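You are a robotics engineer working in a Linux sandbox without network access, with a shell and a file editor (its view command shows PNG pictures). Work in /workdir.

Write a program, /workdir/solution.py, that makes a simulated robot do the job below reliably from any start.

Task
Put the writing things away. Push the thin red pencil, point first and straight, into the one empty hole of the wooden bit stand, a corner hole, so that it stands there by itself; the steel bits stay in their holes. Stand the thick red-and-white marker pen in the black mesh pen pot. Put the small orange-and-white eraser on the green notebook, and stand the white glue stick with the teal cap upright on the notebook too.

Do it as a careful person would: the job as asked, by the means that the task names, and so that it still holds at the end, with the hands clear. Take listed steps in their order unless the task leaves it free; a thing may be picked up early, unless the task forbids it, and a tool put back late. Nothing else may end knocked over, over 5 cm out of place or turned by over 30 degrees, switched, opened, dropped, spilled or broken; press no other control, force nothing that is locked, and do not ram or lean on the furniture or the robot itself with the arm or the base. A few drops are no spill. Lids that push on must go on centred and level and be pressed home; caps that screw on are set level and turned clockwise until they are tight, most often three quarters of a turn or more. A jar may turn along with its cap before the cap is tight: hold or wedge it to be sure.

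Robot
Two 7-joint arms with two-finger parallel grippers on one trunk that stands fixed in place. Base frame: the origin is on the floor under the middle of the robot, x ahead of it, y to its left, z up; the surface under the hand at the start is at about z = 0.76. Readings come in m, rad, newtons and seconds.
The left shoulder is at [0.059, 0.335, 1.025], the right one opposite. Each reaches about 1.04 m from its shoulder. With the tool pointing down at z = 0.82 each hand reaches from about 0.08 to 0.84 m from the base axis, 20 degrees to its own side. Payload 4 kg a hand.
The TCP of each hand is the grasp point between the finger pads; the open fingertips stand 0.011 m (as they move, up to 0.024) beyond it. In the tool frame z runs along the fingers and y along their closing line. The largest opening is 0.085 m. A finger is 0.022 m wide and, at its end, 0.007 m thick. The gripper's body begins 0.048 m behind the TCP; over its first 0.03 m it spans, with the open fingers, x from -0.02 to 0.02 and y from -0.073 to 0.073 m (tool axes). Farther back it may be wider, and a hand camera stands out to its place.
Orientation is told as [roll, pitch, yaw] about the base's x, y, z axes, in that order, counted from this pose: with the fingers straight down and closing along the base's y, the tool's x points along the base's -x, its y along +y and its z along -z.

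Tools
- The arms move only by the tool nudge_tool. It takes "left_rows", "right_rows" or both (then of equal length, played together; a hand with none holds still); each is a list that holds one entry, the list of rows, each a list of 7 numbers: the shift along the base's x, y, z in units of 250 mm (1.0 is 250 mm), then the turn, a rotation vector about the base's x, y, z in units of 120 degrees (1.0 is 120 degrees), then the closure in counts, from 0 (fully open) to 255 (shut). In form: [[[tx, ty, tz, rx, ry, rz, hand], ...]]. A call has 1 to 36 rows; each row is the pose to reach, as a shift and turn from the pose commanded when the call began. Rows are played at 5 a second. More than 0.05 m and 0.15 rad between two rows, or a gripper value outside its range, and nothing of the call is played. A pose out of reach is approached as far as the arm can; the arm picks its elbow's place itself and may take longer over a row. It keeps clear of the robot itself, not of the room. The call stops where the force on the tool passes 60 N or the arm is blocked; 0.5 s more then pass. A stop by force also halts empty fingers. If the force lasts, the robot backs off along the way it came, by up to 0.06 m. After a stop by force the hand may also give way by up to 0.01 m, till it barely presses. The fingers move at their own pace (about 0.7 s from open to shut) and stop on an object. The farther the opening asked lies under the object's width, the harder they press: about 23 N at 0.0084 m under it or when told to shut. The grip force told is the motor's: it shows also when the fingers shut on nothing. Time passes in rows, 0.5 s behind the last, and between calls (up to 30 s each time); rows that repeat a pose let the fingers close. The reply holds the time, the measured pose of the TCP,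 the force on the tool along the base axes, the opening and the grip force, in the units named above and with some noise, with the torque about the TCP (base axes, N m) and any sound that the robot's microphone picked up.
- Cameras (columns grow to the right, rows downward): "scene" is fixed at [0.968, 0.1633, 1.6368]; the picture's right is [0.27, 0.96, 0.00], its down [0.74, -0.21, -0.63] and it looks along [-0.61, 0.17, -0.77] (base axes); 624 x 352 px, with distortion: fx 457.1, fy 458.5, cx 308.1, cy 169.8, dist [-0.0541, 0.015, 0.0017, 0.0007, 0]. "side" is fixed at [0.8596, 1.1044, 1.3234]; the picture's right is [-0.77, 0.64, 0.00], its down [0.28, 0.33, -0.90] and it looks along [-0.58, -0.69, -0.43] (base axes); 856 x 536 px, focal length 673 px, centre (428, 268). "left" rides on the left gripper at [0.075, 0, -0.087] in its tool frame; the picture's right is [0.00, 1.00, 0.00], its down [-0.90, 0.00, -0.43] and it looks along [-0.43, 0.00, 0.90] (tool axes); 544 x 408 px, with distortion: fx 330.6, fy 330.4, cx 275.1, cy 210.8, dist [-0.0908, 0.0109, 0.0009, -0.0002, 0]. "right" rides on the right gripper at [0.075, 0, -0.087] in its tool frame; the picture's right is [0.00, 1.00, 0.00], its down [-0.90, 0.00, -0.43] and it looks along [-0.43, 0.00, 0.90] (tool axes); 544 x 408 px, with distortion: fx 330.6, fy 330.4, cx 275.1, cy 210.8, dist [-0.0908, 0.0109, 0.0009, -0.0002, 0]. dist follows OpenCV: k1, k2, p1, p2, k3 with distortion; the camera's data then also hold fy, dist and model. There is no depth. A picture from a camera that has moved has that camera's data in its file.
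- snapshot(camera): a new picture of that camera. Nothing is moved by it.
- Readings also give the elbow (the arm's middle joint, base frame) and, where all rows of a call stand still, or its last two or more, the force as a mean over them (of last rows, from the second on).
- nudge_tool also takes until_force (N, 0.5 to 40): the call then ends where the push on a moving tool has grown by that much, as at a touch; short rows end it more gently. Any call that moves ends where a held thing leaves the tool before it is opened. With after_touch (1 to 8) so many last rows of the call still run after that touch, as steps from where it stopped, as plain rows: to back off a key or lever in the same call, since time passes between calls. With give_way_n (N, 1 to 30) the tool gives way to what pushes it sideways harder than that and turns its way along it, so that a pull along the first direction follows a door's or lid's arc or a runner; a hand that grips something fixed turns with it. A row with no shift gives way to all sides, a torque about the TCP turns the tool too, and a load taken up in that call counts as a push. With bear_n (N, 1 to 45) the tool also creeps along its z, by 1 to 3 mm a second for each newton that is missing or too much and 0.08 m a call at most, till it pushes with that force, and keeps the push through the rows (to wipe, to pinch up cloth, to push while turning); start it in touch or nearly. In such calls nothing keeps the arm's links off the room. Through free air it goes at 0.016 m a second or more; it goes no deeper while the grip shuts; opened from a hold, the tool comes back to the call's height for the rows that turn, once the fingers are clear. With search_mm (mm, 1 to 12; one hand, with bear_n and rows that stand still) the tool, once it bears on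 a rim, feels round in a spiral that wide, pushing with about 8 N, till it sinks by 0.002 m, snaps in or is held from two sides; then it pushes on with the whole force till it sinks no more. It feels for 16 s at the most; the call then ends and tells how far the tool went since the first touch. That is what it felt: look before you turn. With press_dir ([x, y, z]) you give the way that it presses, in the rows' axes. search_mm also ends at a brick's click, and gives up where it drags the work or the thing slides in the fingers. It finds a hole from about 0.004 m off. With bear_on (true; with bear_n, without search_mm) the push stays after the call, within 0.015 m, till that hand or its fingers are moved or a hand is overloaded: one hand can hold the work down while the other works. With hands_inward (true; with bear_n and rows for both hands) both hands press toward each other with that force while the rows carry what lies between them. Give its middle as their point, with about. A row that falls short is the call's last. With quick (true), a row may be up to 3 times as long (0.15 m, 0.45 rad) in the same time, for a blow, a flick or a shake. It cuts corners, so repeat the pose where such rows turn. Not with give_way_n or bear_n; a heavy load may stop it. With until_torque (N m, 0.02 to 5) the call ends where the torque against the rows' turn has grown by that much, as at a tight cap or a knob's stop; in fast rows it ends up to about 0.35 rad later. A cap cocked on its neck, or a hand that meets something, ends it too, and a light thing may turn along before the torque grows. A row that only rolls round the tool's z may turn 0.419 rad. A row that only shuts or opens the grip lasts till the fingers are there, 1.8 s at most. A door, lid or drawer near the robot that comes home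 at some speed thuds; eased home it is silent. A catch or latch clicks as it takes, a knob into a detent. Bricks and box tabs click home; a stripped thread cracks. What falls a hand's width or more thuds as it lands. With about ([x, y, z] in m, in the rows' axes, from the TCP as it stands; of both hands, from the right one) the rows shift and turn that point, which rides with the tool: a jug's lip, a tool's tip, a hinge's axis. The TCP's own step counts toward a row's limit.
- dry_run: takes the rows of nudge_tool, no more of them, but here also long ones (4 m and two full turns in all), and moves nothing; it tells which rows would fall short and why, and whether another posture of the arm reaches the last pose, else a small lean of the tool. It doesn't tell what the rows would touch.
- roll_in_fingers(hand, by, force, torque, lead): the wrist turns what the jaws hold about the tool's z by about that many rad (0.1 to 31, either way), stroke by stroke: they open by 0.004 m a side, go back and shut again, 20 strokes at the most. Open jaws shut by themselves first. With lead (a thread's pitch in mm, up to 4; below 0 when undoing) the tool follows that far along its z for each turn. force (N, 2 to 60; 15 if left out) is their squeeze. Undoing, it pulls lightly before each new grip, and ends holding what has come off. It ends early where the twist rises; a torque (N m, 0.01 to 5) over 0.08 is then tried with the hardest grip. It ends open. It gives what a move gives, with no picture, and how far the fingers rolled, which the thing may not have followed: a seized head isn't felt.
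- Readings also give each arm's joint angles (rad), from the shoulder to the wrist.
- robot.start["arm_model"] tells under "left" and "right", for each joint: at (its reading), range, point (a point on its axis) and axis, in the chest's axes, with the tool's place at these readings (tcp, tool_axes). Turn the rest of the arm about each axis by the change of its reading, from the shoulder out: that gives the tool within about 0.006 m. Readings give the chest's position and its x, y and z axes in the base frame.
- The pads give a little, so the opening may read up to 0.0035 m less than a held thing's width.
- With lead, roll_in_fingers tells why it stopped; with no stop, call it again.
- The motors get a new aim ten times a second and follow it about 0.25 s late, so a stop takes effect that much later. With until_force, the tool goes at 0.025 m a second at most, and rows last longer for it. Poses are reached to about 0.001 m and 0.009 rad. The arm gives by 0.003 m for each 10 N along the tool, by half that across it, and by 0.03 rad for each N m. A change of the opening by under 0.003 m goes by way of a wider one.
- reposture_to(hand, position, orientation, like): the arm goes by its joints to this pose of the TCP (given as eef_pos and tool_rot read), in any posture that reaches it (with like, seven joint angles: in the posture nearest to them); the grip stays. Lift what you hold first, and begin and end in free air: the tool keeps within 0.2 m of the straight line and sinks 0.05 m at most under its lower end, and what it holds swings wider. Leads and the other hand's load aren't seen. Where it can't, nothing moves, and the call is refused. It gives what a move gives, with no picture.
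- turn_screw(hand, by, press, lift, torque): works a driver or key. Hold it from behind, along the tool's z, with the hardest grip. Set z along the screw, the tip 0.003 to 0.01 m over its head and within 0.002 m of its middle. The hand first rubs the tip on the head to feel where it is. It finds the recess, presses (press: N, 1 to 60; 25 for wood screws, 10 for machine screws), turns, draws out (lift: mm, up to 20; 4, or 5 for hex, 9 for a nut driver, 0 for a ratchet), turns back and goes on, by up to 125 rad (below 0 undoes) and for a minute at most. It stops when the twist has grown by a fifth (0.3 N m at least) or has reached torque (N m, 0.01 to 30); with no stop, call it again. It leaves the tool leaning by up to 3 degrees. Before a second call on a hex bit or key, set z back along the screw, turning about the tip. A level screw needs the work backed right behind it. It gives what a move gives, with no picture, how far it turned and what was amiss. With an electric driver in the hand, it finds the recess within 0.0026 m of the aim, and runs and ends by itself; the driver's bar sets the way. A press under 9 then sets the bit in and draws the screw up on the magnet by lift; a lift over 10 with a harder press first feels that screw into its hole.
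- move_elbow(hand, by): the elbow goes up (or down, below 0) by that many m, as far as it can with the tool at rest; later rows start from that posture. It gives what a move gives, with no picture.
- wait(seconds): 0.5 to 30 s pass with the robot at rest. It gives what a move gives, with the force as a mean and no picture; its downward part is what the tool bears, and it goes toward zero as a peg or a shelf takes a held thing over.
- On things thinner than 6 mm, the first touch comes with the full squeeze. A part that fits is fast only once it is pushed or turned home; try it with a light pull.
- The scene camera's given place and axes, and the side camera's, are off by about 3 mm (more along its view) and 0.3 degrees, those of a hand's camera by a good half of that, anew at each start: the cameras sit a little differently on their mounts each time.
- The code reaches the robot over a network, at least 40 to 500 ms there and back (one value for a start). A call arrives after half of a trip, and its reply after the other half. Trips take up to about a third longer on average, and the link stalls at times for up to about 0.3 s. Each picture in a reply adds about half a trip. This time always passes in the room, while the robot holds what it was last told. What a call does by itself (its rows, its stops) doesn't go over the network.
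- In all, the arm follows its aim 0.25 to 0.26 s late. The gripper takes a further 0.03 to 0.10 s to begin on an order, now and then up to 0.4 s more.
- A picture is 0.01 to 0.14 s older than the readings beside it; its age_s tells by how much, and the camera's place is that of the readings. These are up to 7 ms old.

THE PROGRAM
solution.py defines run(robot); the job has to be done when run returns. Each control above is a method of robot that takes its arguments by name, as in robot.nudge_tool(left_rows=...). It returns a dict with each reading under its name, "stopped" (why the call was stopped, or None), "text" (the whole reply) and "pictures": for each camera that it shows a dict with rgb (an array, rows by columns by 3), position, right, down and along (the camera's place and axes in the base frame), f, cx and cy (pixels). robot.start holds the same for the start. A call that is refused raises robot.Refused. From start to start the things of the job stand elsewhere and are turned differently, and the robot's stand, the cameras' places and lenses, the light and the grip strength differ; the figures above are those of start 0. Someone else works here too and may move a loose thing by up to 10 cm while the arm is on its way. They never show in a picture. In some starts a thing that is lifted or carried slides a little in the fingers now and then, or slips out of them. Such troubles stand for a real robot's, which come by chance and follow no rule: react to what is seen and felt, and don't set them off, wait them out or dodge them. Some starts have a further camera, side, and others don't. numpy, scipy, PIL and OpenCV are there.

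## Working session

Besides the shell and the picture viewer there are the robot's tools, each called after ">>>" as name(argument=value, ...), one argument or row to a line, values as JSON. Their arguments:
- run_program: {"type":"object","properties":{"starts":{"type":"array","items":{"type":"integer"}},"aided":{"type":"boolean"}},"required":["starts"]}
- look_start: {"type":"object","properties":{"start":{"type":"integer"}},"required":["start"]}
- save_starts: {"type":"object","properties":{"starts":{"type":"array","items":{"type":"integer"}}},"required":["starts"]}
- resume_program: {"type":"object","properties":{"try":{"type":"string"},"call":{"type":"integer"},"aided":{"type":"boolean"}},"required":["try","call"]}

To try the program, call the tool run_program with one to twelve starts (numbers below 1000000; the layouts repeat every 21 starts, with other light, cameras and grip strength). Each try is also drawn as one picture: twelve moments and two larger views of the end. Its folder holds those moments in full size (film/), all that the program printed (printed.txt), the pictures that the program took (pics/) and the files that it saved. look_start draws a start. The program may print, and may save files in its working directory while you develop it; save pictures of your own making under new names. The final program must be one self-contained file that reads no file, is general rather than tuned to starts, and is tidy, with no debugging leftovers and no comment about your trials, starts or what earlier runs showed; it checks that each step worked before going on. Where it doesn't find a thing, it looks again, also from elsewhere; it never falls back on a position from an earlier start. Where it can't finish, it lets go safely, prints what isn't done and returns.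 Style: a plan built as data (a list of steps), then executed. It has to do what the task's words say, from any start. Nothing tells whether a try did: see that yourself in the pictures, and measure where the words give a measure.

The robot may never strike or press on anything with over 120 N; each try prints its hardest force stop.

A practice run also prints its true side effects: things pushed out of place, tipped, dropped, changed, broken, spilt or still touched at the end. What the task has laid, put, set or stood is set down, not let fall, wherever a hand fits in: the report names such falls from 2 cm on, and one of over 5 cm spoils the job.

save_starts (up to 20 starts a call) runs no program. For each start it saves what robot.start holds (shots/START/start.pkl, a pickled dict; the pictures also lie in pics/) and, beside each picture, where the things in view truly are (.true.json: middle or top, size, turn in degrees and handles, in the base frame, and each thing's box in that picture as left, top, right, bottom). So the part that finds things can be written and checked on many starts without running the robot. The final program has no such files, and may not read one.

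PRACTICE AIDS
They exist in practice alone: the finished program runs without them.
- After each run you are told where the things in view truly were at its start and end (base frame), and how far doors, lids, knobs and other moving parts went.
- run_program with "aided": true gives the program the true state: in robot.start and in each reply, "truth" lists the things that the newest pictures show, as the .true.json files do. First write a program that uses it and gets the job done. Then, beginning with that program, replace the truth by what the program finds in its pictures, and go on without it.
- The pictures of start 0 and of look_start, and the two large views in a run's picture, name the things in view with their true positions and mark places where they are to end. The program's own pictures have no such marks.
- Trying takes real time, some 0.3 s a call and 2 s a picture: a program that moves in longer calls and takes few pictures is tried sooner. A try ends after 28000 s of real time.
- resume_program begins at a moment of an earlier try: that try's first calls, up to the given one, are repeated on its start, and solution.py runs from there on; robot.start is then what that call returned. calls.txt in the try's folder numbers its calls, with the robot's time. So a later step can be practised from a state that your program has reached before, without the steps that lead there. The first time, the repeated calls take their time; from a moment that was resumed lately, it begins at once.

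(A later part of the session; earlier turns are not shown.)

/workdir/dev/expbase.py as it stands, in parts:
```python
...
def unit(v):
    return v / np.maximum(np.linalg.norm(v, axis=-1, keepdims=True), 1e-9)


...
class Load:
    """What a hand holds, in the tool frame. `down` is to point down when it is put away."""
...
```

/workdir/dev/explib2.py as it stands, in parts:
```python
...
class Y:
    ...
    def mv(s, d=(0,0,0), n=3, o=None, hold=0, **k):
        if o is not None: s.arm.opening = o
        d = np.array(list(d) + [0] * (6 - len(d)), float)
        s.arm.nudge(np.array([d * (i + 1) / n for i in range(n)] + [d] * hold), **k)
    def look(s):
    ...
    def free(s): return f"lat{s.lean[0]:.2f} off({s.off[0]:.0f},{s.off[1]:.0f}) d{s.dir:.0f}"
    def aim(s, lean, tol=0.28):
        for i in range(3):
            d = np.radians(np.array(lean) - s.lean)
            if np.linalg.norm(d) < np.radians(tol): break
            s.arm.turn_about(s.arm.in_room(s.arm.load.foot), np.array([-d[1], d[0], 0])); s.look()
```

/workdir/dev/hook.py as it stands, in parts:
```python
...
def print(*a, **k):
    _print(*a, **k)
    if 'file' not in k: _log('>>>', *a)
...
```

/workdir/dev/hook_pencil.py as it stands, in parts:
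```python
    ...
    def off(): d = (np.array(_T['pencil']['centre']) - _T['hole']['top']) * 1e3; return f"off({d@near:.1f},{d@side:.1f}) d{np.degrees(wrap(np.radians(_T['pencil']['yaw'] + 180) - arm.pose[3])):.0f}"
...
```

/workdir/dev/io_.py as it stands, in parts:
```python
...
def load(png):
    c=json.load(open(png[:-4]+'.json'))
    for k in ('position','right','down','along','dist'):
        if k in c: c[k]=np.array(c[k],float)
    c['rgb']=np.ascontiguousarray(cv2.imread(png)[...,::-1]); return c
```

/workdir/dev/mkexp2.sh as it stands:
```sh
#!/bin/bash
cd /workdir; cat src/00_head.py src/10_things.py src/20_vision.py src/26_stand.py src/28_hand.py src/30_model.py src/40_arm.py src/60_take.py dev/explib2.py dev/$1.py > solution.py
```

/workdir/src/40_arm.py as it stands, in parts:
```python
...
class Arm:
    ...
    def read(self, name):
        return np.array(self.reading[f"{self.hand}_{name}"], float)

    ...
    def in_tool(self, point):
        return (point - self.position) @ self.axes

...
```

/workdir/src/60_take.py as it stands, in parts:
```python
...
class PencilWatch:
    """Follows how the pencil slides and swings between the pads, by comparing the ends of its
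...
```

>>> run_program(
  starts=[0,1,2,3,5,10,14,27,30,33],
  aided=true,
)

```text
start 0: the program ran to its end; ended at 64 s after 51 calls; force stops 0; side effects: none; picture: runs/025_start0/film.png
truly, at the start (base frame, m): pencil middle [0.32, 0.35, 0.764], turned -90.0 degrees; stand hole for the size eight star bit top [0.407, 0.428, 0.77], turned -90.0 degrees; marker pen middle [0.32, 0.55, 0.769], turned -90.0 degrees; pen pot middle [0.39, 0.243, 0.809], turned 107.0 degrees; eraser middle [0.33, 0.765, 0.766], turned -62.0 degrees; notebook middle [0.55, 0.592, 0.766], turned 88.0 degrees; glue stick middle [0.436, 0.132, 0.808], turned 0.0 degrees; two millimetre hex bit middle [0.433, 0.428, 0.783], turned 0.0 degrees; size ten star bit middle [0.407, 0.404, 0.783], turned 0.0 degrees; two and a half millimetre hex bit middle [0.433, 0.404, 0.783], turned 0.0 degrees; size fifteen star bit middle [0.407, 0.38, 0.783], turned 0.0 degrees; three millimetre hex bit middle [0.433, 0.38, 0.783], turned 0.0 degrees; size twenty star bit middle [0.407, 0.356, 0.783], turned 0.0 degrees; bit stand middle [0.42, 0.38, 0.769], turned -90.0 degrees; four millimetre hex bit middle [0.433, 0.356, 0.783], turned 0.0 degrees; small cross bit middle [0.407, 0.332, 0.783], turned 0.0 degrees
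truly, at the end (base frame, m): pencil middle [0.411, 0.424, 0.856], turned 121.0 degrees; stand hole for the size eight star bit top [0.408, 0.428, 0.77], turned -90.0 degrees; marker pen middle [0.32, 0.55, 0.769], turned -90.0 degrees; pen pot middle [0.39, 0.243, 0.809], turned 107.0 degrees; eraser middle [0.33, 0.765, 0.766], turned -62.0 degrees; notebook middle [0.55, 0.592, 0.766], turned 88.0 degrees; glue stick middle [0.436, 0.132, 0.808], turned 0.0 degrees; four millimetre hex bit middle [0.433, 0.356, 0.783], turned -1.0 degrees; three millimetre hex bit middle [0.434, 0.38, 0.783], turned 0.0 degrees; two and a half millimetre hex bit middle [0.434, 0.404, 0.783], turned 0.0 degrees; narrow flat bit middle [0.433, 0.332, 0.783], turned -1.0 degrees; size twenty star bit middle [0.407, 0.356, 0.783], turned 0.0 degrees; size fifteen star bit middle [0.408, 0.38, 0.783], turned 0.0 degrees; two millimetre hex bit middle [0.434, 0.428, 0.783], turned 0.0 degrees; small cross bit middle [0.407, 0.332, 0.783], turned -1.0 degrees; size ten star bit middle [0.408, 0.404, 0.783], turned 0.0 degrees
  the left arm fell short of its goal
  and the left arm fell short of its goal
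RELEASE (1.29,-0.36)off(4.2,-0.0) d5 (2.06,0.10)off(4.2,-0.0) d11 (1.78,-0.05)off(3.5,0.7) d9 OPEN off(4.9,-0.7) d-14 n 5 END off(4.9,-0.7) d-14 STANDS
ABORT

start 1: the program ran to its end; ended at 84 s after 54 calls; force stops 0; side effects: pencil was dropped, not set down; picture: runs/025_start1/film.png
truly, at the start (base frame, m): pencil middle [0.37, 0.45, 0.764], turned -90.0 degrees; stand hole for the size eight star bit top [0.457, 0.528, 0.77], turned -90.0 degrees; marker pen middle [0.37, 0.65, 0.769], turned -90.0 degrees; pen pot middle [0.453, 0.314, 0.809], turned -82.0 degrees; eraser middle [0.473, 0.959, 0.766], turned 131.0 degrees; notebook middle [0.625, 0.685, 0.766], turned -54.0 degrees; glue stick middle [0.337, 0.176, 0.808], turned 101.0 degrees; small cross bit middle [0.457, 0.432, 0.783], turned 0.0 degrees; size twenty star bit middle [0.457, 0.456, 0.783], turned 0.0 degrees; size fifteen star bit middle [0.457, 0.48, 0.783], turned 0.0 degrees; narrow flat bit middle [0.483, 0.432, 0.783], turned 0.0 degrees; four millimetre hex bit middle [0.483, 0.456, 0.783], turned 0.0 degrees; size ten star bit middle [0.457, 0.504, 0.783], turned 0.0 degrees; three millimetre hex bit middle [0.483, 0.48, 0.783], turned 0.0 degrees; two and a half millimetre hex bit middle [0.483, 0.504, 0.783], turned 0.0 degrees; bit stand middle [0.47, 0.48, 0.769], turned -90.0 degrees
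truly, at the end (base frame, m): pencil middle [0.431, 0.503, 0.848], turned 46.0 degrees; stand hole for the size eight star bit top [0.456, 0.527, 0.77], turned -89.0 degrees; marker pen middle [0.37, 0.65, 0.769], turned -90.0 degrees; pen pot middle [0.453, 0.314, 0.809], turned -82.0 degrees; eraser middle [0.473, 0.959, 0.766], turned 131.0 degrees; notebook middle [0.625, 0.685, 0.766], turned -54.0 degrees; glue stick middle [0.337, 0.176, 0.808], turned 101.0 degrees; size twenty star bit middle [0.457, 0.455, 0.783], turned 1.0 degrees; size fifteen star bit middle [0.456, 0.479, 0.783], turned 0.0 degrees; small cross bit middle [0.457, 0.431, 0.783], turned 1.0 degrees; size ten star bit middle [0.456, 0.504, 0.783], turned 0.0 degrees; four millimetre hex bit middle [0.483, 0.456, 0.783], turned 0.0 degrees; three millimetre hex bit middle [0.482, 0.48, 0.783], turned 0.0 degrees; narrow flat bit middle [0.483, 0.432, 0.783], turned 1.0 degrees; two and a half millimetre hex bit middle [0.482, 0.504, 0.783], turned 0.0 degrees; bit stand middle [0.469, 0.48, 0.769], turned -89.0 degrees
  the pencil slipped out of the fingers
RELEASE (0.92,-0.49)off(2.1,-0.7) d-28 (0.96,0.07)off(2.8,0.0) d4 OPEN off(29.7,0.0) d1 n 2 END off(34.6,-0.7) d1 FELL
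ABORT

start 2: the program ran to its end; ended at 70 s after 52 calls; force stops 0; side effects: none; picture: runs/025_start2/film.png
truly, at the start (base frame, m): pencil middle [0.544, 0.092, 0.764], turned -135.0 degrees; stand hole for the size eight star bit top [0.661, 0.086, 0.77], turned -135.0 degrees; marker pen middle [0.686, 0.233, 0.769], turned -135.0 degrees; pen pot middle [0.321, -0.083, 0.809], turned 14.0 degrees; eraser middle [0.808, 0.434, 0.766], turned 93.0 degrees; notebook middle [0.859, 0.159, 0.766], turned 45.0 degrees; glue stick middle [0.431, -0.052, 0.808], turned -30.0 degrees; small cross bit middle [0.593, 0.018, 0.783], turned -45.0 degrees; narrow flat bit middle [0.612, -0.001, 0.783], turned -45.0 degrees; size twenty star bit middle [0.61, 0.035, 0.783], turned -45.0 degrees; four millimetre hex bit middle [0.629, 0.016, 0.783], turned -45.0 degrees; left slotted screw middle [0.615, -0.207, 0.777], turned -129.0 degrees; right slotted screw middle [0.6, -0.226, 0.777], turned -129.0 degrees; right cross screw middle [0.63, -0.189, 0.777], turned -129.0 degrees; size fifteen star bit middle [0.627, 0.052, 0.783], turned -45.0 degrees; left cross screw middle [0.645, -0.17, 0.777], turned -129.0 degrees
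truly, at the end (base frame, m): pencil middle [0.624, 0.086, 0.847], turned 0.0 degrees; stand hole for the size eight star bit top [0.661, 0.086, 0.77], turned -135.0 degrees; marker pen middle [0.686, 0.233, 0.769], turned -135.0 degrees; pen pot middle [0.321, -0.083, 0.809], turned 14.0 degrees; eraser middle [0.808, 0.434, 0.766], turned 93.0 degrees; notebook middle [0.859, 0.159, 0.766], turned 45.0 degrees; glue stick middle [0.431, -0.052, 0.808], turned -30.0 degrees; size fifteen star bit middle [0.627, 0.052, 0.783], turned -45.0 degrees; size twenty star bit middle [0.61, 0.035, 0.783], turned -45.0 degrees; size ten star bit middle [0.644, 0.069, 0.783], turned -45.0 degrees; four millimetre hex bit middle [0.629, 0.016, 0.783], turned -45.0 degrees; three millimetre hex bit middle [0.646, 0.033, 0.783], turned -45.0 degrees; two and a half millimetre hex bit middle [0.662, 0.05, 0.783], turned -45.0 degrees; narrow flat bit middle [0.612, -0.001, 0.783], turned -45.0 degrees; bit stand middle [0.636, 0.043, 0.769], turned -135.0 degrees; two millimetre hex bit middle [0.679, 0.067, 0.783], turned -45.0 degrees
truly, parts that move: right lamp switch turns from -9 (shut) to 9 (open) degrees: 9 at the start, 9 to 9 on the way, 9 at the end; ring light switch turns from -9 (shut) to 9 (open) degrees: 9 at the start, 9 to 9 on the way, 9 at the end
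  the left arm fell short of its goal
RELEASE (1.54,0.27)off(4.0,1.0) d16 (1.91,0.26)off(4.0,1.0) d11 (1.37,-0.19)off(3.0,0.0) d-1 OPEN off(29.0,2.1) d3 n 5 END off(37.0,0.2) d0 FELL
ABORT

start 3: the program ran to its end; ended at 67 s after 36 calls; force stops 0; side effects: none; picture: runs/025_start3/film.png
truly, at the start (base frame, m): pencil middle [0.58, -0.014, 0.764], turned -135.0 degrees; stand hole for the size eight star bit top [0.697, -0.021, 0.77], turned -135.0 degrees; marker pen middle [0.721, 0.127, 0.769], turned -135.0 degrees; pen pot middle [0.354, -0.182, 0.809], turned 43.0 degrees; eraser middle [0.873, 0.152, 0.766], turned -66.0 degrees; notebook middle [0.964, -0.115, 0.766], turned -150.0 degrees; glue stick middle [0.535, -0.183, 0.808], turned -143.0 degrees; size twenty star bit middle [0.646, -0.071, 0.783], turned -45.0 degrees; small cross bit middle [0.629, -0.088, 0.783], turned -45.0 degrees; size fifteen star bit middle [0.663, -0.054, 0.783], turned -45.0 degrees; bit stand middle [0.672, -0.064, 0.769], turned -135.0 degrees; four millimetre hex bit middle [0.664, -0.09, 0.783], turned -45.0 degrees; three millimetre hex bit middle [0.681, -0.073, 0.783], turned -45.0 degrees; narrow flat bit middle [0.647, -0.107, 0.783], turned -45.0 degrees; two and a half millimetre hex bit middle [0.698, -0.056, 0.783], turned -45.0 degrees
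truly, at the end (base frame, m): pencil middle [0.661, -0.021, 0.848], turned 0.0 degrees; stand hole for the size eight star bit top [0.696, -0.021, 0.77], turned -135.0 degrees; marker pen middle [0.721, 0.127, 0.769], turned -135.0 degrees; pen pot middle [0.354, -0.182, 0.809], turned 43.0 degrees; eraser middle [0.873, 0.152, 0.766], turned -66.0 degrees; notebook middle [0.964, -0.115, 0.766], turned -150.0 degrees; glue stick middle [0.535, -0.183, 0.808], turned -143.0 degrees; size twenty star bit middle [0.645, -0.072, 0.783], turned -45.0 degrees; size fifteen star bit middle [0.662, -0.055, 0.783], turned -45.0 degrees; size ten star bit middle [0.679, -0.038, 0.783], turned -45.0 degrees; four millimetre hex bit middle [0.663, -0.09, 0.783], turned -45.0 degrees; three millimetre hex bit middle [0.68, -0.073, 0.783], turned -45.0 degrees; two and a half millimetre hex bit middle [0.697, -0.056, 0.783], turned -45.0 degrees; narrow flat bit middle [0.647, -0.107, 0.783], turned -45.0 degrees; bit stand middle [0.671, -0.064, 0.769], turned -135.0 degrees; two millimetre hex bit middle [0.714, -0.039, 0.783], turned -45.0 degrees
RELEASE (0.73,1.37)off(3.0,2.0) d60 (1.20,0.01)off(4.0,0.0) d7 OPEN off(30.0,0.1) d0 n 2 END off(35.0,0.1) d0 FELL
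ABORT

start 5: the program ran to its end; ended at 54 s after 42 calls; force stops 0; side effects: none; picture: runs/025_start5/film.png
truly, at the start (base frame, m): pencil middle [0.37, 0.4, 0.764], turned -90.0 degrees; stand hole for the size eight star bit top [0.457, 0.478, 0.77], turned -90.0 degrees; marker pen middle [0.37, 0.6, 0.769], turned -90.0 degrees; pen pot middle [0.458, 0.158, 0.809], turned 9.0 degrees; eraser middle [0.438, 0.936, 0.766], turned -68.0 degrees; notebook middle [0.543, 0.717, 0.766], turned -9.0 degrees; glue stick middle [0.3, 0.142, 0.808], turned 18.0 degrees; size ten star bit middle [0.457, 0.454, 0.783], turned 0.0 degrees; size fifteen star bit middle [0.457, 0.43, 0.783], turned 0.0 degrees; size twenty star bit middle [0.457, 0.406, 0.783], turned 0.0 degrees; small cross bit middle [0.457, 0.382, 0.783], turned 0.0 degrees; two and a half millimetre hex bit middle [0.483, 0.454, 0.783], turned 0.0 degrees; two millimetre hex bit middle [0.483, 0.478, 0.783], turned 0.0 degrees; three millimetre hex bit middle [0.483, 0.43, 0.783], turned 0.0 degrees; four millimetre hex bit middle [0.483, 0.406, 0.783], turned 0.0 degrees; bit stand middle [0.47, 0.43, 0.769], turned -90.0 degrees
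truly, at the end (base frame, m): pencil middle [0.455, 0.475, 0.856], turned 66.0 degrees; stand hole for the size eight star bit top [0.457, 0.478, 0.77], turned -90.0 degrees; marker pen middle [0.37, 0.6, 0.769], turned -90.0 degrees; pen pot middle [0.458, 0.158, 0.809], turned 9.0 degrees; eraser middle [0.438, 0.936, 0.766], turned -68.0 degrees; notebook middle [0.543, 0.717, 0.766], turned -9.0 degrees; glue stick middle [0.3, 0.142, 0.808], turned 18.0 degrees; size twenty star bit middle [0.457, 0.406, 0.783], turned 0.0 degrees; size fifteen star bit middle [0.457, 0.43, 0.783], turned 0.0 degrees; small cross bit middle [0.457, 0.382, 0.783], turned 0.0 degrees; size ten star bit middle [0.457, 0.454, 0.783], turned 0.0 degrees; four millimetre hex bit middle [0.483, 0.406, 0.783], turned 0.0 degrees; three millimetre hex bit middle [0.483, 0.43, 0.783], turned 0.0 degrees; narrow flat bit middle [0.483, 0.382, 0.783], turned 0.0 degrees; two and a half millimetre hex bit middle [0.483, 0.454, 0.783], turned 0.0 degrees; bit stand middle [0.47, 0.43, 0.769], turned -90.0 degrees
RELEASE (2.10,-0.01)off(4.5,0.3) d-1 (1.41,-0.18)off(3.6,-0.2) d-6 (2.14,-0.07)off(5.0,-0.6) d-1 OPEN off(3.6,-0.2) d6 n 5 END off(3.6,-0.2) d6 STANDS
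ABORT

start 10: the program ran to its end; ended at 50 s after 35 calls; force stops 0; side effects: none; picture: runs/025_start10/film.png
truly, at the start (base frame, m): pencil middle [0.52, -0.15, 0.764], turned -90.0 degrees; stand hole for the size eight star bit top [0.607, -0.072, 0.77], turned -90.0 degrees; marker pen middle [0.52, 0.05, 0.769], turned -90.0 degrees; pen pot middle [0.476, -0.353, 0.809], turned -156.0 degrees; eraser middle [0.654, 0.412, 0.766], turned 15.0 degrees; notebook middle [0.797, 0.076, 0.766], turned 80.0 degrees; glue stick middle [0.519, -0.44, 0.808], turned 6.0 degrees; small cross bit middle [0.607, -0.168, 0.783], turned 0.0 degrees; size twenty star bit middle [0.607, -0.144, 0.783], turned 0.0 degrees; size fifteen star bit middle [0.607, -0.12, 0.783], turned 0.0 degrees; size ten star bit middle [0.607, -0.096, 0.783], turned 0.0 degrees; four millimetre hex bit middle [0.633, -0.144, 0.783], turned 0.0 degrees; narrow flat bit middle [0.633, -0.168, 0.783], turned 0.0 degrees; three millimetre hex bit middle [0.633, -0.12, 0.783], turned 0.0 degrees; bit stand middle [0.62, -0.12, 0.769], turned -90.0 degrees; two and a half millimetre hex bit middle [0.633, -0.096, 0.783], turned 0.0 degrees
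truly, at the end (base frame, m): pencil middle [0.595, -0.042, 0.85], turned -71.0 degrees; stand hole for the size eight star bit top [0.606, -0.074, 0.77], turned -89.0 degrees; marker pen middle [0.52, 0.05, 0.769], turned -90.0 degrees; pen pot middle [0.476, -0.353, 0.809], turned -156.0 degrees; eraser middle [0.654, 0.412, 0.766], turned 15.0 degrees; notebook middle [0.797, 0.076, 0.766], turned 80.0 degrees; glue stick middle [0.519, -0.44, 0.808], turned 6.0 degrees; size twenty star bit middle [0.607, -0.146, 0.783], turned 1.0 degrees; small cross bit middle [0.607, -0.17, 0.783], turned 1.0 degrees; size fifteen star bit middle [0.607, -0.122, 0.783], turned 1.0 degrees; size ten star bit middle [0.607, -0.098, 0.783], turned 1.0 degrees; three millimetre hex bit middle [0.633, -0.122, 0.783], turned 1.0 degrees; two and a half millimetre hex bit middle [0.633, -0.098, 0.783], turned 1.0 degrees; bit stand middle [0.62, -0.122, 0.769], turned -89.0 degrees; two millimetre hex bit middle [0.632, -0.073, 0.783], turned 1.0 degrees; flat screwdriver middle [0.809, -0.135, 0.771], turned -2.0 degrees
RELEASE (0.56,1.12)off(2.2,0.1) d79 (0.90,0.12)off(2.7,-0.7) d-26 OPEN off(-0.7,-2.7) d-120 n 2 END off(-22.1,-25.6) d-131 FELL
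ABORT

start 14: the program ran to its end; ended at 56 s after 41 calls; force stops 0; side effects: none; picture: runs/025_start14/film.png
truly, at the start (base frame, m): pencil middle [0.509, 0.057, 0.764], turned -135.0 degrees; stand hole for the size eight star bit top [0.626, 0.05, 0.77], turned -135.0 degrees; marker pen middle [0.651, 0.198, 0.769], turned -135.0 degrees; pen pot middle [0.335, -0.171, 0.809], turned -73.0 degrees; eraser middle [0.727, 0.27, 0.766], turned 126.0 degrees; notebook middle [0.868, -0.03, 0.766], turned 54.0 degrees; glue stick middle [0.495, 0.089, 0.808], turned 123.0 degrees; small cross bit middle [0.558, -0.018, 0.783], turned -45.0 degrees; narrow flat bit middle [0.576, -0.036, 0.783], turned -45.0 degrees; size twenty star bit middle [0.575, -0.001, 0.783], turned -45.0 degrees; four millimetre hex bit middle [0.593, -0.019, 0.783], turned -45.0 degrees; size fifteen star bit middle [0.592, 0.016, 0.783], turned -45.0 degrees
truly, at the end (base frame, m): pencil middle [0.61, 0.076, 0.764], turned 15.0 degrees; stand hole for the size eight star bit top [0.622, 0.047, 0.77], turned -135.0 degrees; marker pen middle [0.651, 0.198, 0.769], turned -135.0 degrees; pen pot middle [0.335, -0.171, 0.809], turned -73.0 degrees; eraser middle [0.727, 0.27, 0.766], turned 126.0 degrees; notebook middle [0.868, -0.03, 0.766], turned 54.0 degrees; glue stick middle [0.495, 0.089, 0.808], turned 123.0 degrees; size fifteen star bit middle [0.589, 0.013, 0.783], turned -46.0 degrees; size twenty star bit middle [0.571, -0.004, 0.783], turned -46.0 degrees; size ten star bit middle [0.606, 0.03, 0.783], turned -46.0 degrees; small cross bit middle [0.554, -0.022, 0.783], turned -46.0 degrees; three millimetre hex bit middle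 [0.607, -0.005, 0.783], turned -45.0 degrees; four millimetre hex bit middle [0.589, -0.023, 0.783], turned -45.0 degrees; two and a half millimetre hex bit middle [0.624, 0.012, 0.783], turned -45.0 degrees; two millimetre hex bit middle [0.641, 0.029, 0.783], turned -45.0 degrees; bit stand middle [0.597, 0.003, 0.769], turned -135.0 degrees
truly, parts that move: right lamp switch turns from -9 (shut) to 9 (open) degrees: 9 at the start, 9 to 9 on the way, 9 at the end; ring light switch turns from -9 (shut) to 9 (open) degrees: 9 at the start, 9 to 9 on the way, 9 at the end; left lamp switch turns from -9 (shut) to 9 (open) degrees: 9 at the start, 9 to 9 on the way, 9 at the end
RELEASE (8.46,1.24)off(-8.0,-3.0) d5 (2.09,0.76)off(-17.0,-5.0) d3 (1.18,0.04)off(-17.0,-5.0) d-1 OPEN off(12.0,-29.0) d15 n 3 END off(12.0,-29.0) d15 FELL
ABORT

start 27: the program ran to its end; ended at 64 s after 50 calls; force stops 0; side effects: none; picture: runs/025_start27/film.png
truly, at the start (base frame, m): pencil middle [0.37, 0.4, 0.764], turned -90.0 degrees; stand hole for the size eight star bit top [0.457, 0.478, 0.77], turned -90.0 degrees; marker pen middle [0.37, 0.6, 0.769], turned -90.0 degrees; pen pot middle [0.483, 0.148, 0.809], turned 71.0 degrees; eraser middle [0.519, 0.877, 0.766], turned 43.0 degrees; notebook middle [0.654, 0.596, 0.766], turned -86.0 degrees; glue stick middle [0.438, 0.255, 0.808], turned 176.0 degrees; size fifteen star bit middle [0.457, 0.43, 0.783], turned 0.0 degrees; size ten star bit middle [0.457, 0.454, 0.783], turned 0.0 degrees; size twenty star bit middle [0.457, 0.406, 0.783], turned 0.0 degrees; three millimetre hex bit middle [0.483, 0.43, 0.783], turned 0.0 degrees; small cross bit middle [0.457, 0.382, 0.783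], turned 0.0 degrees; two and a half millimetre hex bit middle [0.483, 0.454, 0.783], turned 0.0 degrees; four millimetre hex bit middle [0.483, 0.406, 0.783], turned 0.0 degrees; two millimetre hex bit middle [0.483, 0.478, 0.783], turned 0.0 degrees; narrow flat bit middle [0.483, 0.382, 0.783], turned 0.0 degrees
truly, at the end (base frame, m): pencil middle [0.428, 0.448, 0.847], turned 47.0 degrees; stand hole for the size eight star bit top [0.455, 0.476, 0.77], turned -89.0 degrees; marker pen middle [0.37, 0.6, 0.769], turned -90.0 degrees; pen pot middle [0.483, 0.148, 0.809], turned 71.0 degrees; eraser middle [0.519, 0.877, 0.766], turned 43.0 degrees; notebook middle [0.654, 0.596, 0.766], turned -86.0 degrees; glue stick middle [0.438, 0.255, 0.808], turned 176.0 degrees; size twenty star bit middle [0.456, 0.404, 0.783], turned 1.0 degrees; small cross bit middle [0.457, 0.38, 0.783], turned 1.0 degrees; size fifteen star bit middle [0.456, 0.428, 0.783], turned 1.0 degrees; size ten star bit middle [0.455, 0.452, 0.783], turned 1.0 degrees; four millimetre hex bit middle [0.482, 0.404, 0.783], turned 1.0 degrees; three millimetre hex bit middle [0.482, 0.428, 0.783], turned 1.0 degrees; narrow flat bit middle [0.483, 0.38, 0.783], turned 1.0 degrees; two and a half millimetre hex bit middle [0.481, 0.452, 0.783], turned 1.0 degrees; bit stand middle [0.469, 0.428, 0.769], turned -89.0 degrees
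  the pencil slipped out of the fingers
RELEASE (0.50,-0.23)off(1.9,-1.2) d9 (0.81,0.17)off(3.1,0.7) d27 OPEN off(31.0,-1.5) d-4 n 2 END off(37.8,-9.1) d-14 FELL
ABORT

start 30: the program ran to its end; ended at 68 s after 47 calls; force stops 0; side effects: none; picture: runs/025_start30/film.png
truly, at the start (base frame, m): pencil middle [0.544, 0.092, 0.764], turned -135.0 degrees; stand hole for the size eight star bit top [0.661, 0.086, 0.77], turned -135.0 degrees; marker pen middle [0.686, 0.233, 0.769], turned -135.0 degrees; pen pot middle [0.312, -0.093, 0.809], turned 24.0 degrees; eraser middle [0.792, 0.348, 0.766], turned -107.0 degrees; notebook middle [0.897, 0.198, 0.766], turned -125.0 degrees; glue stick middle [0.487, -0.127, 0.808], turned -2.0 degrees; screw test block middle [0.622, -0.198, 0.77], turned -129.0 degrees; small cross bit middle [0.593, 0.018, 0.783], turned -45.0 degrees; narrow flat bit middle [0.612, -0.001, 0.783], turned -45.0 degrees; size twenty star bit middle [0.61, 0.035, 0.783], turned -45.0 degrees; four millimetre hex bit middle [0.629, 0.016, 0.783], turned -45.0 degrees; size fifteen star bit middle [0.627, 0.052, 0.783], turned -45.0 degrees; three millimetre hex bit middle [0.646, 0.033, 0.783], turned -45.0 degrees; size ten star bit middle [0.644, 0.069, 0.783], turned -45.0 degrees; magnetic bit handle middle [0.713, -0.127, 0.771], turned -44.0 degrees
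truly, at the end (base frame, m): pencil middle [0.626, 0.079, 0.849], turned 9.0 degrees; stand hole for the size eight star bit top [0.66, 0.085, 0.77], turned -135.0 degrees; marker pen middle [0.686, 0.233, 0.769], turned -135.0 degrees; pen pot middle [0.312, -0.093, 0.809], turned 24.0 degrees; eraser middle [0.792, 0.348, 0.766], turned -107.0 degrees; notebook middle [0.897, 0.198, 0.766], turned -125.0 degrees; glue stick middle [0.487, -0.127, 0.808], turned -2.0 degrees; size twenty star bit middle [0.609, 0.033, 0.783], turned -45.0 degrees; small cross bit middle [0.592, 0.016, 0.783], turned -45.0 degrees; size fifteen star bit middle [0.626, 0.051, 0.783], turned -45.0 degrees; size ten star bit middle [0.643, 0.068, 0.783], turned -45.0 degrees; four millimetre hex bit middle [0.628, 0.015, 0.783], turned -45.0 degrees; three millimetre hex bit middle [0.645, 0.032, 0.783], turned -45.0 degrees; narrow flat bit middle [0.611, -0.002, 0.783], turned -45.0 degrees; two and a half millimetre hex bit middle [0.662, 0.049, 0.783], turned -45.0 degrees; bit stand middle [0.635, 0.041, 0.769], turned -135.0 degrees
RELEASE (1.30,0.31)off(3.2,0.2) d15 (1.76,-0.56)off(3.9,-1.0) d-15 (1.87,-0.04)off(3.2,0.2) d0 OPEN off(33.4,-2.8) d-5 n 5 END off(34.4,-3.1) d-6 FELL
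ABORT

start 33: the program ran to its end; ended at 74 s after 47 calls; force stops 0; side effects: none; picture: runs/025_start33/film.png
truly, at the start (base frame, m): pencil middle [0.32, 0.45, 0.764], turned -90.0 degrees; stand hole for the size eight star bit top [0.407, 0.528, 0.77], turned -90.0 degrees; marker pen middle [0.32, 0.65, 0.769], turned -90.0 degrees; pen pot middle [0.33, 0.221, 0.809], turned 152.0 degrees; eraser middle [0.355, 0.925, 0.766], turned -94.0 degrees; notebook middle [0.676, 0.694, 0.766], turned 113.0 degrees; glue stick middle [0.441, 0.154, 0.808], turned 51.0 degrees; small cross bit middle [0.407, 0.432, 0.783], turned 0.0 degrees; size twenty star bit middle [0.407, 0.456, 0.783], turned 0.0 degrees; size fifteen star bit middle [0.407, 0.48, 0.783], turned 0.0 degrees; size ten star bit middle [0.407, 0.504, 0.783], turned 0.0 degrees; four millimetre hex bit middle [0.433, 0.456, 0.783], turned 0.0 degrees; narrow flat bit middle [0.433, 0.432, 0.783], turned 0.0 degrees; three millimetre hex bit middle [0.433, 0.48, 0.783], turned 0.0 degrees; two and a half millimetre hex bit middle [0.433, 0.504, 0.783], turned 0.0 degrees; bit stand middle [0.42, 0.48, 0.769], turned -90.0 degrees
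truly, at the end (base frame, m): pencil middle [0.397, 0.554, 0.851], turned -71.0 degrees; stand hole for the size eight star bit top [0.406, 0.528, 0.77], turned -90.0 degrees; marker pen middle [0.32, 0.65, 0.769], turned -90.0 degrees; pen pot middle [0.33, 0.221, 0.809], turned 152.0 degrees; eraser middle [0.355, 0.925, 0.766], turned -94.0 degrees; notebook middle [0.676, 0.694, 0.766], turned 113.0 degrees; glue stick middle [0.441, 0.154, 0.808], turned 51.0 degrees; two millimetre hex bit middle [0.432, 0.528, 0.783], turned 1.0 degrees; size ten star bit middle [0.406, 0.504, 0.783], turned 1.0 degrees; two and a half millimetre hex bit middle [0.432, 0.504, 0.783], turned 1.0 degrees; size fifteen star bit middle [0.407, 0.48, 0.783], turned 1.0 degrees; three millimetre hex bit middle [0.432, 0.48, 0.783], turned 1.0 degrees; bit stand middle [0.419, 0.48, 0.769], turned -90.0 degrees; size twenty star bit middle [0.407, 0.456, 0.783], turned 1.0 degrees; four millimetre hex bit middle [0.433, 0.456, 0.783], turned 1.0 degrees; small cross bit middle [0.407, 0.432, 0.783], turned 1.0 degrees
RELEASE (1.39,-0.17)off(4.4,0.9) d-4 (1.97,-0.43)off(4.4,0.9) d-10 (1.62,0.30)off(3.4,1.2) d12 OPEN off(27.4,1.9) d4 n 5 END off(27.4,1.9) d4 FELL
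ABORT
```

```bash
cd /workdir && cat >> dev/explib2.py <<'E'
    def reref(s):
        a = s.arm; tip = s.hole + [0, 0.001, 0]; up = unit(np.array([np.radians(s.lean[0]), (s.off[1] - 1.0) / 86, 1])); d = -up @ a.axes
        a.load = Load('pencil', a.in_tool(tip + 0.086 * up) * [1, 0, 1], d, d, s.w); s.watch = PencilWatch(a); s.look()
E
cat > dev/expB.py <<'E'
def run(robot):
    x = Y(robot); x.look(); a = x.arm
    for k in range(9):
        if k: x.mv(n=1, o=0.0); x.look(); x.reref()
        x.mv((0, -0.0015 * (k > 0), 0.002)); x.look()
        x.aim((0.0, -1.2), 0.5); s = f"k{k} air {x.look()}"
        x.mv((0, 0.004, 0), n=4); s += f" drag {x.look()}"
        x.mv((0, 0.0015, -0.005), n=5, until_force=1.5); s += f" seat {x.look()} f{a.read('force')[2]}"
        x.mv(n=1, o=x.w + 0.0002); s += f" light {x.look()} g{a.read('finger_force')} f{a.read('force')[2]} "
        for i in range(7):
            e = np.array([0, 1.1]) - x.lean
            if e[1] < 0.25 and abs(e[0]) < 0.35: break
            d = np.radians(e * [0.8, 0.7]) * 0.12; x.mv((d[0], max(d[1], 0), -0.0002), n=3, hold=1); s += x.look()
        s += f" d{x.dir:.0f} f{a.read('force')[2]}"
        x.mv(n=1, o=x.w + 0.005); x.look(); s += f" open {x.free()}"
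        if not x.fell:
            x.mv(n=1, o=x.w + 0.013, hold=3); x.look(); s += f" wide {x.free()}"
        print(s, "FELL" if x.fell else "")
        if x.fell: return
E
dev/mkexp2.sh expB; grep -n ">>>" -B4 runs/025_start0/log.txt | cut -c1-190 | head -14;  grep -n ">>> .*short" -B3 runs/025_start2/log.txt | cut -c1-190 | head -14; grep -A14 "^#2[0-9].*uf" runs/025_start14/log.txt | grep -v "paint\|snap" | cut -c1-150 | tail -16
```

```text
39-#19 t27.8 nudge l n4 p[0.3196 0.3968 0.8247] y-90 t45 w0.0077 f[-0.7 -0.6 0.0] q[-0.8 2.1 0.0 0.9 2.2]
40-    best_route to [0.44 0.49 0.94 1.31 -0.79] cost 5.7 cpu 0.3
41-#21 t31.6 nudge l n14 p[0.3585 0.4502 0.9647] y-3 t-3 w0.0077 f[0.1 0.5 -0.5] q[-1.6 1.9 -0.6 1.3 1.2]
42-#22 t33.8 nudge l n14 p[0.4262 0.4804 0.9577] y41 t-30 w0.0077 f[-0.3 -0.7 0.6] q[-1.7 1.3 -0.8 2.0 0.6]
43:>>>   the left arm fell short of its goal
44-#23 t34.8 nudge l n4 p[0.4249 0.4785 0.9777] y41 t-29 w0.0077 f[-0.9 -0.3 -0.4] q[-1.7 1.3 -0.7 2.1 0.5]
45:>>>   and the left arm fell short of its goal
--
98-    see pencil 1.00 [0.412 0.427] up err [1 3 -0]
99-#49 t62.1 nudge l n1 p[0.4257 0.4108 0.9038] y-45 t-43 w0.0282 f[0.5 -0.4 1.4] q[-1.9 1.5 -0.3 1.4 1.3]
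100-#50 t63.9 nudge l n6 p[0.4656 0.3712 0.9920] y-45 t-43 w0.0282 f[-0.5 -0.2 0.7] q[-1.9 1.2 -0.2 1.8 1.2]
101-#51 snap left
102:>>> RELEASE (1.29,-0.36)off(4.2,-0.0) d5 (2.06,0.10)off(4.2,-0.0) d11 (1.78,-0.05)off(3.5,0.7) d9 OPEN off(4.9,-0.7) d-14 n 5 END off(4.9,-0.7) d-14 STANDS
103:>>> ABORT
20-    emptiness [0.34 0.32 0.24 0.58] true 3 cpu 0.0
21-    best_route to [0.36 -0.03 1.01 -2.09 0.20] cost 2.0 cpu 0.3
22-#8 t16.1 nudge l n10 p[0.3705 -0.0247 1.0061] y-118 t11 w0.0854 f[0.1 0.2 0.1] q[1.6 1.6 0.7 1.4 0.6]
23:>>>   the left arm fell short of its goal
    WATCH lean [-0.16 0.04] tip [0.6275 0.0583 0.7806] centre [0.6272 0.0583 0.8666] true ([0.636, 0.06, 0.845], -1.0, [0.76, 0.93]) hole [0.626, 0.05
    centre_hole 0.93 shift [0.3 0.3] err [1.2 -0.5] cpu 0.0
#24 t40.7 nudge l n4 p[0.6023 0.0494 0.9062] y180 t-55 w0.0072 f[0.0 0.3 0.2] q[1.3 2.0 0.9 -0.3 1.2]
#25 t42.6 nudge l n11 uf p[0.6023 0.0511 0.9008] y-180 t-55 w0.0072 f[0.2 0.2 0.7] q[1.3 2.0 0.9 -0.3 1.2] STOP stopped in row 6 (left hand): the forc
      TRUTH pencil [0.636 0.060 0.845] -> [0.635 0.052 0.845] yaw -1.0->7.0 tilt 101 z [0.759, 0.93]
    WATCH lean [-1.98 -1.44] tip [0.6287 0.0527 0.7805] centre [0.6257 0.0505 0.8665] true ([0.635, 0.052, 0.845], 7.0, [0.759, 0.93]) hole [0.625, 0.
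#27 t44.1 nudge l n4 p[0.6013 0.0486 0.9071] y180 t-54 w0.0069 f[-0.3 0.7 -0.4] q[1.2 2.0 1.0 -0.3 1.2]
#28 t46.0 nudge l n11 uf p[0.6018 0.0490 0.9014] y-180 t-53 w0.0069 f[-0.1 0.3 -0.2] q[1.2 2.0 1.0 -0.3 1.2] STOP stopped in row 7 (left hand): the fo
    WATCH lean [-8.34 -1.27] tip [0.6422 0.0500 0.7716] centre [0.6297 0.0481 0.8567] true ([0.635, 0.05, 0.844], 5.0, [0.759, 0.929]) hole [0.625, 0.
#30 t47.8 nudge l n5 p[0.5968 0.0486 0.9026] y-180 t-54 w0.0069 f[-0.2 -0.1 -0.3] q[1.2 2.0 1.0 -0.3 1.2]
      TRUTH pencil [0.635 0.050 0.844] -> [0.631 0.050 0.846] yaw 5.0->5.0 tilt 102 z [0.761, 0.931]
    WATCH lean [-8.46 -1.25] tip [0.6375 0.0496 0.7728] centre [0.6248 0.0477 0.8578] true ([0.631, 0.05, 0.846], 5.0, [0.761, 0.931]) hole [0.623, 0.
#32 t49.5 nudge l n5 p[0.6095 0.0509 0.9055] y180 t-47 w0.0069 f[-1.3 -0.9 -0.6] q[0.9 1.9 1.3 -0.0 1.1]
      TRUTH pencil [0.631 0.050 0.846] -> [0.639 0.052 0.846] yaw 5.0->3.0 tilt 98 z [0.761, 0.932]
    WATCH lean [-2.09 -0.76] tip [0.6354 0.0509 0.7754] centre [0.6322 0.0498 0.8614] true ([0.639, 0.052, 0.846], 3.0, [0.761, 0.932]) hole [0.622, 0
#34 t51.2 nudge l n5 p[0.6103 0.0522 0.9062] y180 t-46 w0.0069 f[-0.5 0.5 -0.4] q[0.8 1.9 1.3 0.0 1.1]
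```

>>> resume_program(
  try="016_start27",
  call=27,
  aided=true,
)

```text
start 27: the program crashed; ended at 46 s after 4 calls; force stops 0; side effects: pencil is still touched; picture: runs/026_start27/film.png
truly, at the start (base frame, m): pencil middle [0.37, 0.4, 0.764], turned -90.0 degrees; stand hole for the size eight star bit top [0.457, 0.478, 0.77], turned -90.0 degrees; marker pen middle [0.37, 0.6, 0.769], turned -90.0 degrees; pen pot middle [0.483, 0.148, 0.809], turned 71.0 degrees; eraser middle [0.519, 0.877, 0.766], turned 43.0 degrees; notebook middle [0.654, 0.596, 0.766], turned -86.0 degrees; glue stick middle [0.438, 0.255, 0.808], turned 176.0 degrees; size fifteen star bit middle [0.457, 0.43, 0.783], turned 0.0 degrees; size ten star bit middle [0.457, 0.454, 0.783], turned 0.0 degrees; size twenty star bit middle [0.457, 0.406, 0.783], turned 0.0 degrees; three millimetre hex bit middle [0.483, 0.43, 0.783], turned 0.0 degrees; small cross bit middle [0.457, 0.382, 0.783], turned 0.0 degrees; two and a half millimetre hex bit middle [0.483, 0.454, 0.783], turned 0.0 degrees; four millimetre hex bit middle [0.483, 0.406, 0.783], turned 0.0 degrees; two millimetre hex bit middle [0.483, 0.478, 0.783], turned 0.0 degrees; narrow flat bit middle [0.483, 0.382, 0.783], turned 0.0 degrees
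truly, at the end (base frame, m): pencil middle [0.457, 0.478, 0.858], turned -75.0 degrees; stand hole for the size eight star bit top [0.457, 0.478, 0.77], turned -90.0 degrees; marker pen middle [0.37, 0.6, 0.769], turned -90.0 degrees; pen pot middle [0.483, 0.148, 0.809], turned 71.0 degrees; eraser middle [0.519, 0.877, 0.766], turned 43.0 degrees; notebook middle [0.654, 0.596, 0.766], turned -86.0 degrees; glue stick middle [0.438, 0.255, 0.808], turned 176.0 degrees; two millimetre hex bit middle [0.483, 0.478, 0.783], turned -1.0 degrees; size ten star bit middle [0.457, 0.454, 0.783], turned -1.0 degrees; two and a half millimetre hex bit middle [0.483, 0.454, 0.783], turned -1.0 degrees; size fifteen star bit middle [0.457, 0.43, 0.783], turned -1.0 degrees; three millimetre hex bit middle [0.483, 0.43, 0.783], turned -1.0 degrees; bit stand middle [0.47, 0.43, 0.769], turned -90.0 degrees; size twenty star bit middle [0.457, 0.406, 0.783], turned -1.0 degrees; four millimetre hex bit middle [0.483, 0.406, 0.783], turned -1.0 degrees; small cross bit middle [0.457, 0.382, 0.783], turned -1.0 degrees
Traceback (most recent call last):
  File "solution.py", line 1050, in run
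    x.aim((0.0, -1.2), 0.5); s = f"k{k} air {x.look()}"
    ~~~~~^^^^^^^^^^^^^^^^^^
  File "solution.py", line 1041, in aim
    s.arm.turn_about(s.arm.in_room(s.arm.load.foot), np.array([-d[1], d[0], 0])); s.look()
    ^^^^^^^^^^^^^^^^
AttributeError: 'Arm' object has no attribute 'turn_about'
```

```bash
cd /workdir && sed -i 's/s.arm.turn_about(s.arm.in_room(s.arm.load.foot), np.array(\[-d\[1\], d\[0\], 0\]))/s.arm.edge(np.zeros(3), np.array([-d[1], d[0], 0]), s.arm.in_room(s.arm.load.foot))/' dev/explib2.py && dev/mkexp2.sh expB; grep "paint_ends\|WATCH" runs/025_start14/log.txt | head -7 | cut -c1-170
```

```text
    paint_ends [-38.65 70.29 -1.49 -0.41] cpu 0.0
    paint_ends [-61.50 70.55 -1.69 0.28] cpu 0.0
    WATCH lean [10.34 -0.76] tip [0.5532 0.0676 0.8303] centre [0.5687 0.0665 0.9148] true ([0.574, 0.068, 0.892], 92.0, [0.806, 0.978]) hole [0.626, 0.05, 0.77]
    paint_ends [-61.83 70.20 -1.80 -1.13] cpu 0.0
    WATCH lean [-0.16 0.04] tip [0.6275 0.0583 0.7806] centre [0.6272 0.0583 0.8666] true ([0.636, 0.06, 0.845], -1.0, [0.76, 0.93]) hole [0.626, 0.05, 0.77]
    paint_ends [-61.73 64.23 -1.91 0.79] cpu 0.0
    WATCH lean [-1.98 -1.44] tip [0.6287 0.0527 0.7805] centre [0.6257 0.0505 0.8665] true ([0.635, 0.052, 0.845], 7.0, [0.759, 0.93]) hole [0.625, 0.049, 0.77]
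```

>>> resume_program(
  try="016_start27",
  call=27,
  aided=true,
)

```text
start 27: the program ran to its end; ended at 59 s after 21 calls; force stops 0; side effects: none; picture: runs/027_start27/film.png
truly, at the start (base frame, m): pencil middle [0.37, 0.4, 0.764], turned -90.0 degrees; stand hole for the size eight star bit top [0.457, 0.478, 0.77], turned -90.0 degrees; marker pen middle [0.37, 0.6, 0.769], turned -90.0 degrees; pen pot middle [0.483, 0.148, 0.809], turned 71.0 degrees; eraser middle [0.519, 0.877, 0.766], turned 43.0 degrees; notebook middle [0.654, 0.596, 0.766], turned -86.0 degrees; glue stick middle [0.438, 0.255, 0.808], turned 176.0 degrees; size fifteen star bit middle [0.457, 0.43, 0.783], turned 0.0 degrees; size ten star bit middle [0.457, 0.454, 0.783], turned 0.0 degrees; size twenty star bit middle [0.457, 0.406, 0.783], turned 0.0 degrees; three millimetre hex bit middle [0.483, 0.43, 0.783], turned 0.0 degrees; small cross bit middle [0.457, 0.382, 0.783], turned 0.0 degrees; two and a half millimetre hex bit middle [0.483, 0.454, 0.783], turned 0.0 degrees; four millimetre hex bit middle [0.483, 0.406, 0.783], turned 0.0 degrees; two millimetre hex bit middle [0.483, 0.478, 0.783], turned 0.0 degrees; narrow flat bit middle [0.483, 0.382, 0.783], turned 0.0 degrees
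truly, at the end (base frame, m): pencil middle [0.456, 0.505, 0.852], turned -86.0 degrees; stand hole for the size eight star bit top [0.457, 0.479, 0.77], turned -90.0 degrees; marker pen middle [0.37, 0.6, 0.769], turned -90.0 degrees; pen pot middle [0.483, 0.148, 0.809], turned 71.0 degrees; eraser middle [0.519, 0.877, 0.766], turned 43.0 degrees; notebook middle [0.654, 0.596, 0.766], turned -86.0 degrees; glue stick middle [0.438, 0.255, 0.808], turned 176.0 degrees; two millimetre hex bit middle [0.483, 0.479, 0.783], turned 0.0 degrees; size ten star bit middle [0.457, 0.455, 0.783], turned 0.0 degrees; two and a half millimetre hex bit middle [0.483, 0.455, 0.783], turned 0.0 degrees; size fifteen star bit middle [0.457, 0.431, 0.783], turned 0.0 degrees; three millimetre hex bit middle [0.483, 0.431, 0.783], turned 0.0 degrees; bit stand middle [0.47, 0.431, 0.769], turned -90.0 degrees; size twenty star bit middle [0.457, 0.407, 0.783], turned 0.0 degrees; four millimetre hex bit middle [0.483, 0.407, 0.783], turned 0.0 degrees; small cross bit middle [0.457, 0.383, 0.783], turned 0.0 degrees
k0 air (0.03,-1.45) drag (0.02,-0.57) seat (0.28,-0.03) f1.0 light (0.25,0.30) g0.1 f-0.3 (-0.23,0.38)(-0.22,1.22) d-155 f-0.3 open lat-0.99 off(-1,4) d118 wide lat-1.52 off(-1,26) d94 FELL
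```

```bash
cd /workdir && grep -n "snap" runs/025_start14/log.txt | head -6; cat > /tmp/v.py <<'E'
import pickle,cv2,sys,numpy as np
ims=[]
for f in sys.argv[1:]:
    v=pickle.load(open(f,'rb')); im=cv2.imdecode(v['picture']['rgb'],1)[:,:,::-1]; ims.append(im[:, 130:420])
cv2.imwrite('/workdir/view/s.png',np.hstack(ims))
E
ls runs/025_start14/v0*.pkl | head -7 | tr '\n' ' '; python3 /tmp/v.py $(ls runs/025_start14/v0*.pkl | sed -n '4,5p')
```

```text
15:#5 snap right
24:#10 snap left
30:#13 snap left
35:#16 snap left
40:#20 snap left
49:#23 snap left
runs/025_start14/v005.pkl runs/025_start14/v010.pkl runs/025_start14/v013.pkl runs/025_start14/v016.pkl runs/025_start14/v020.pkl runs/025_start14/v023.pkl runs/025_start14/v026.pkl 
```

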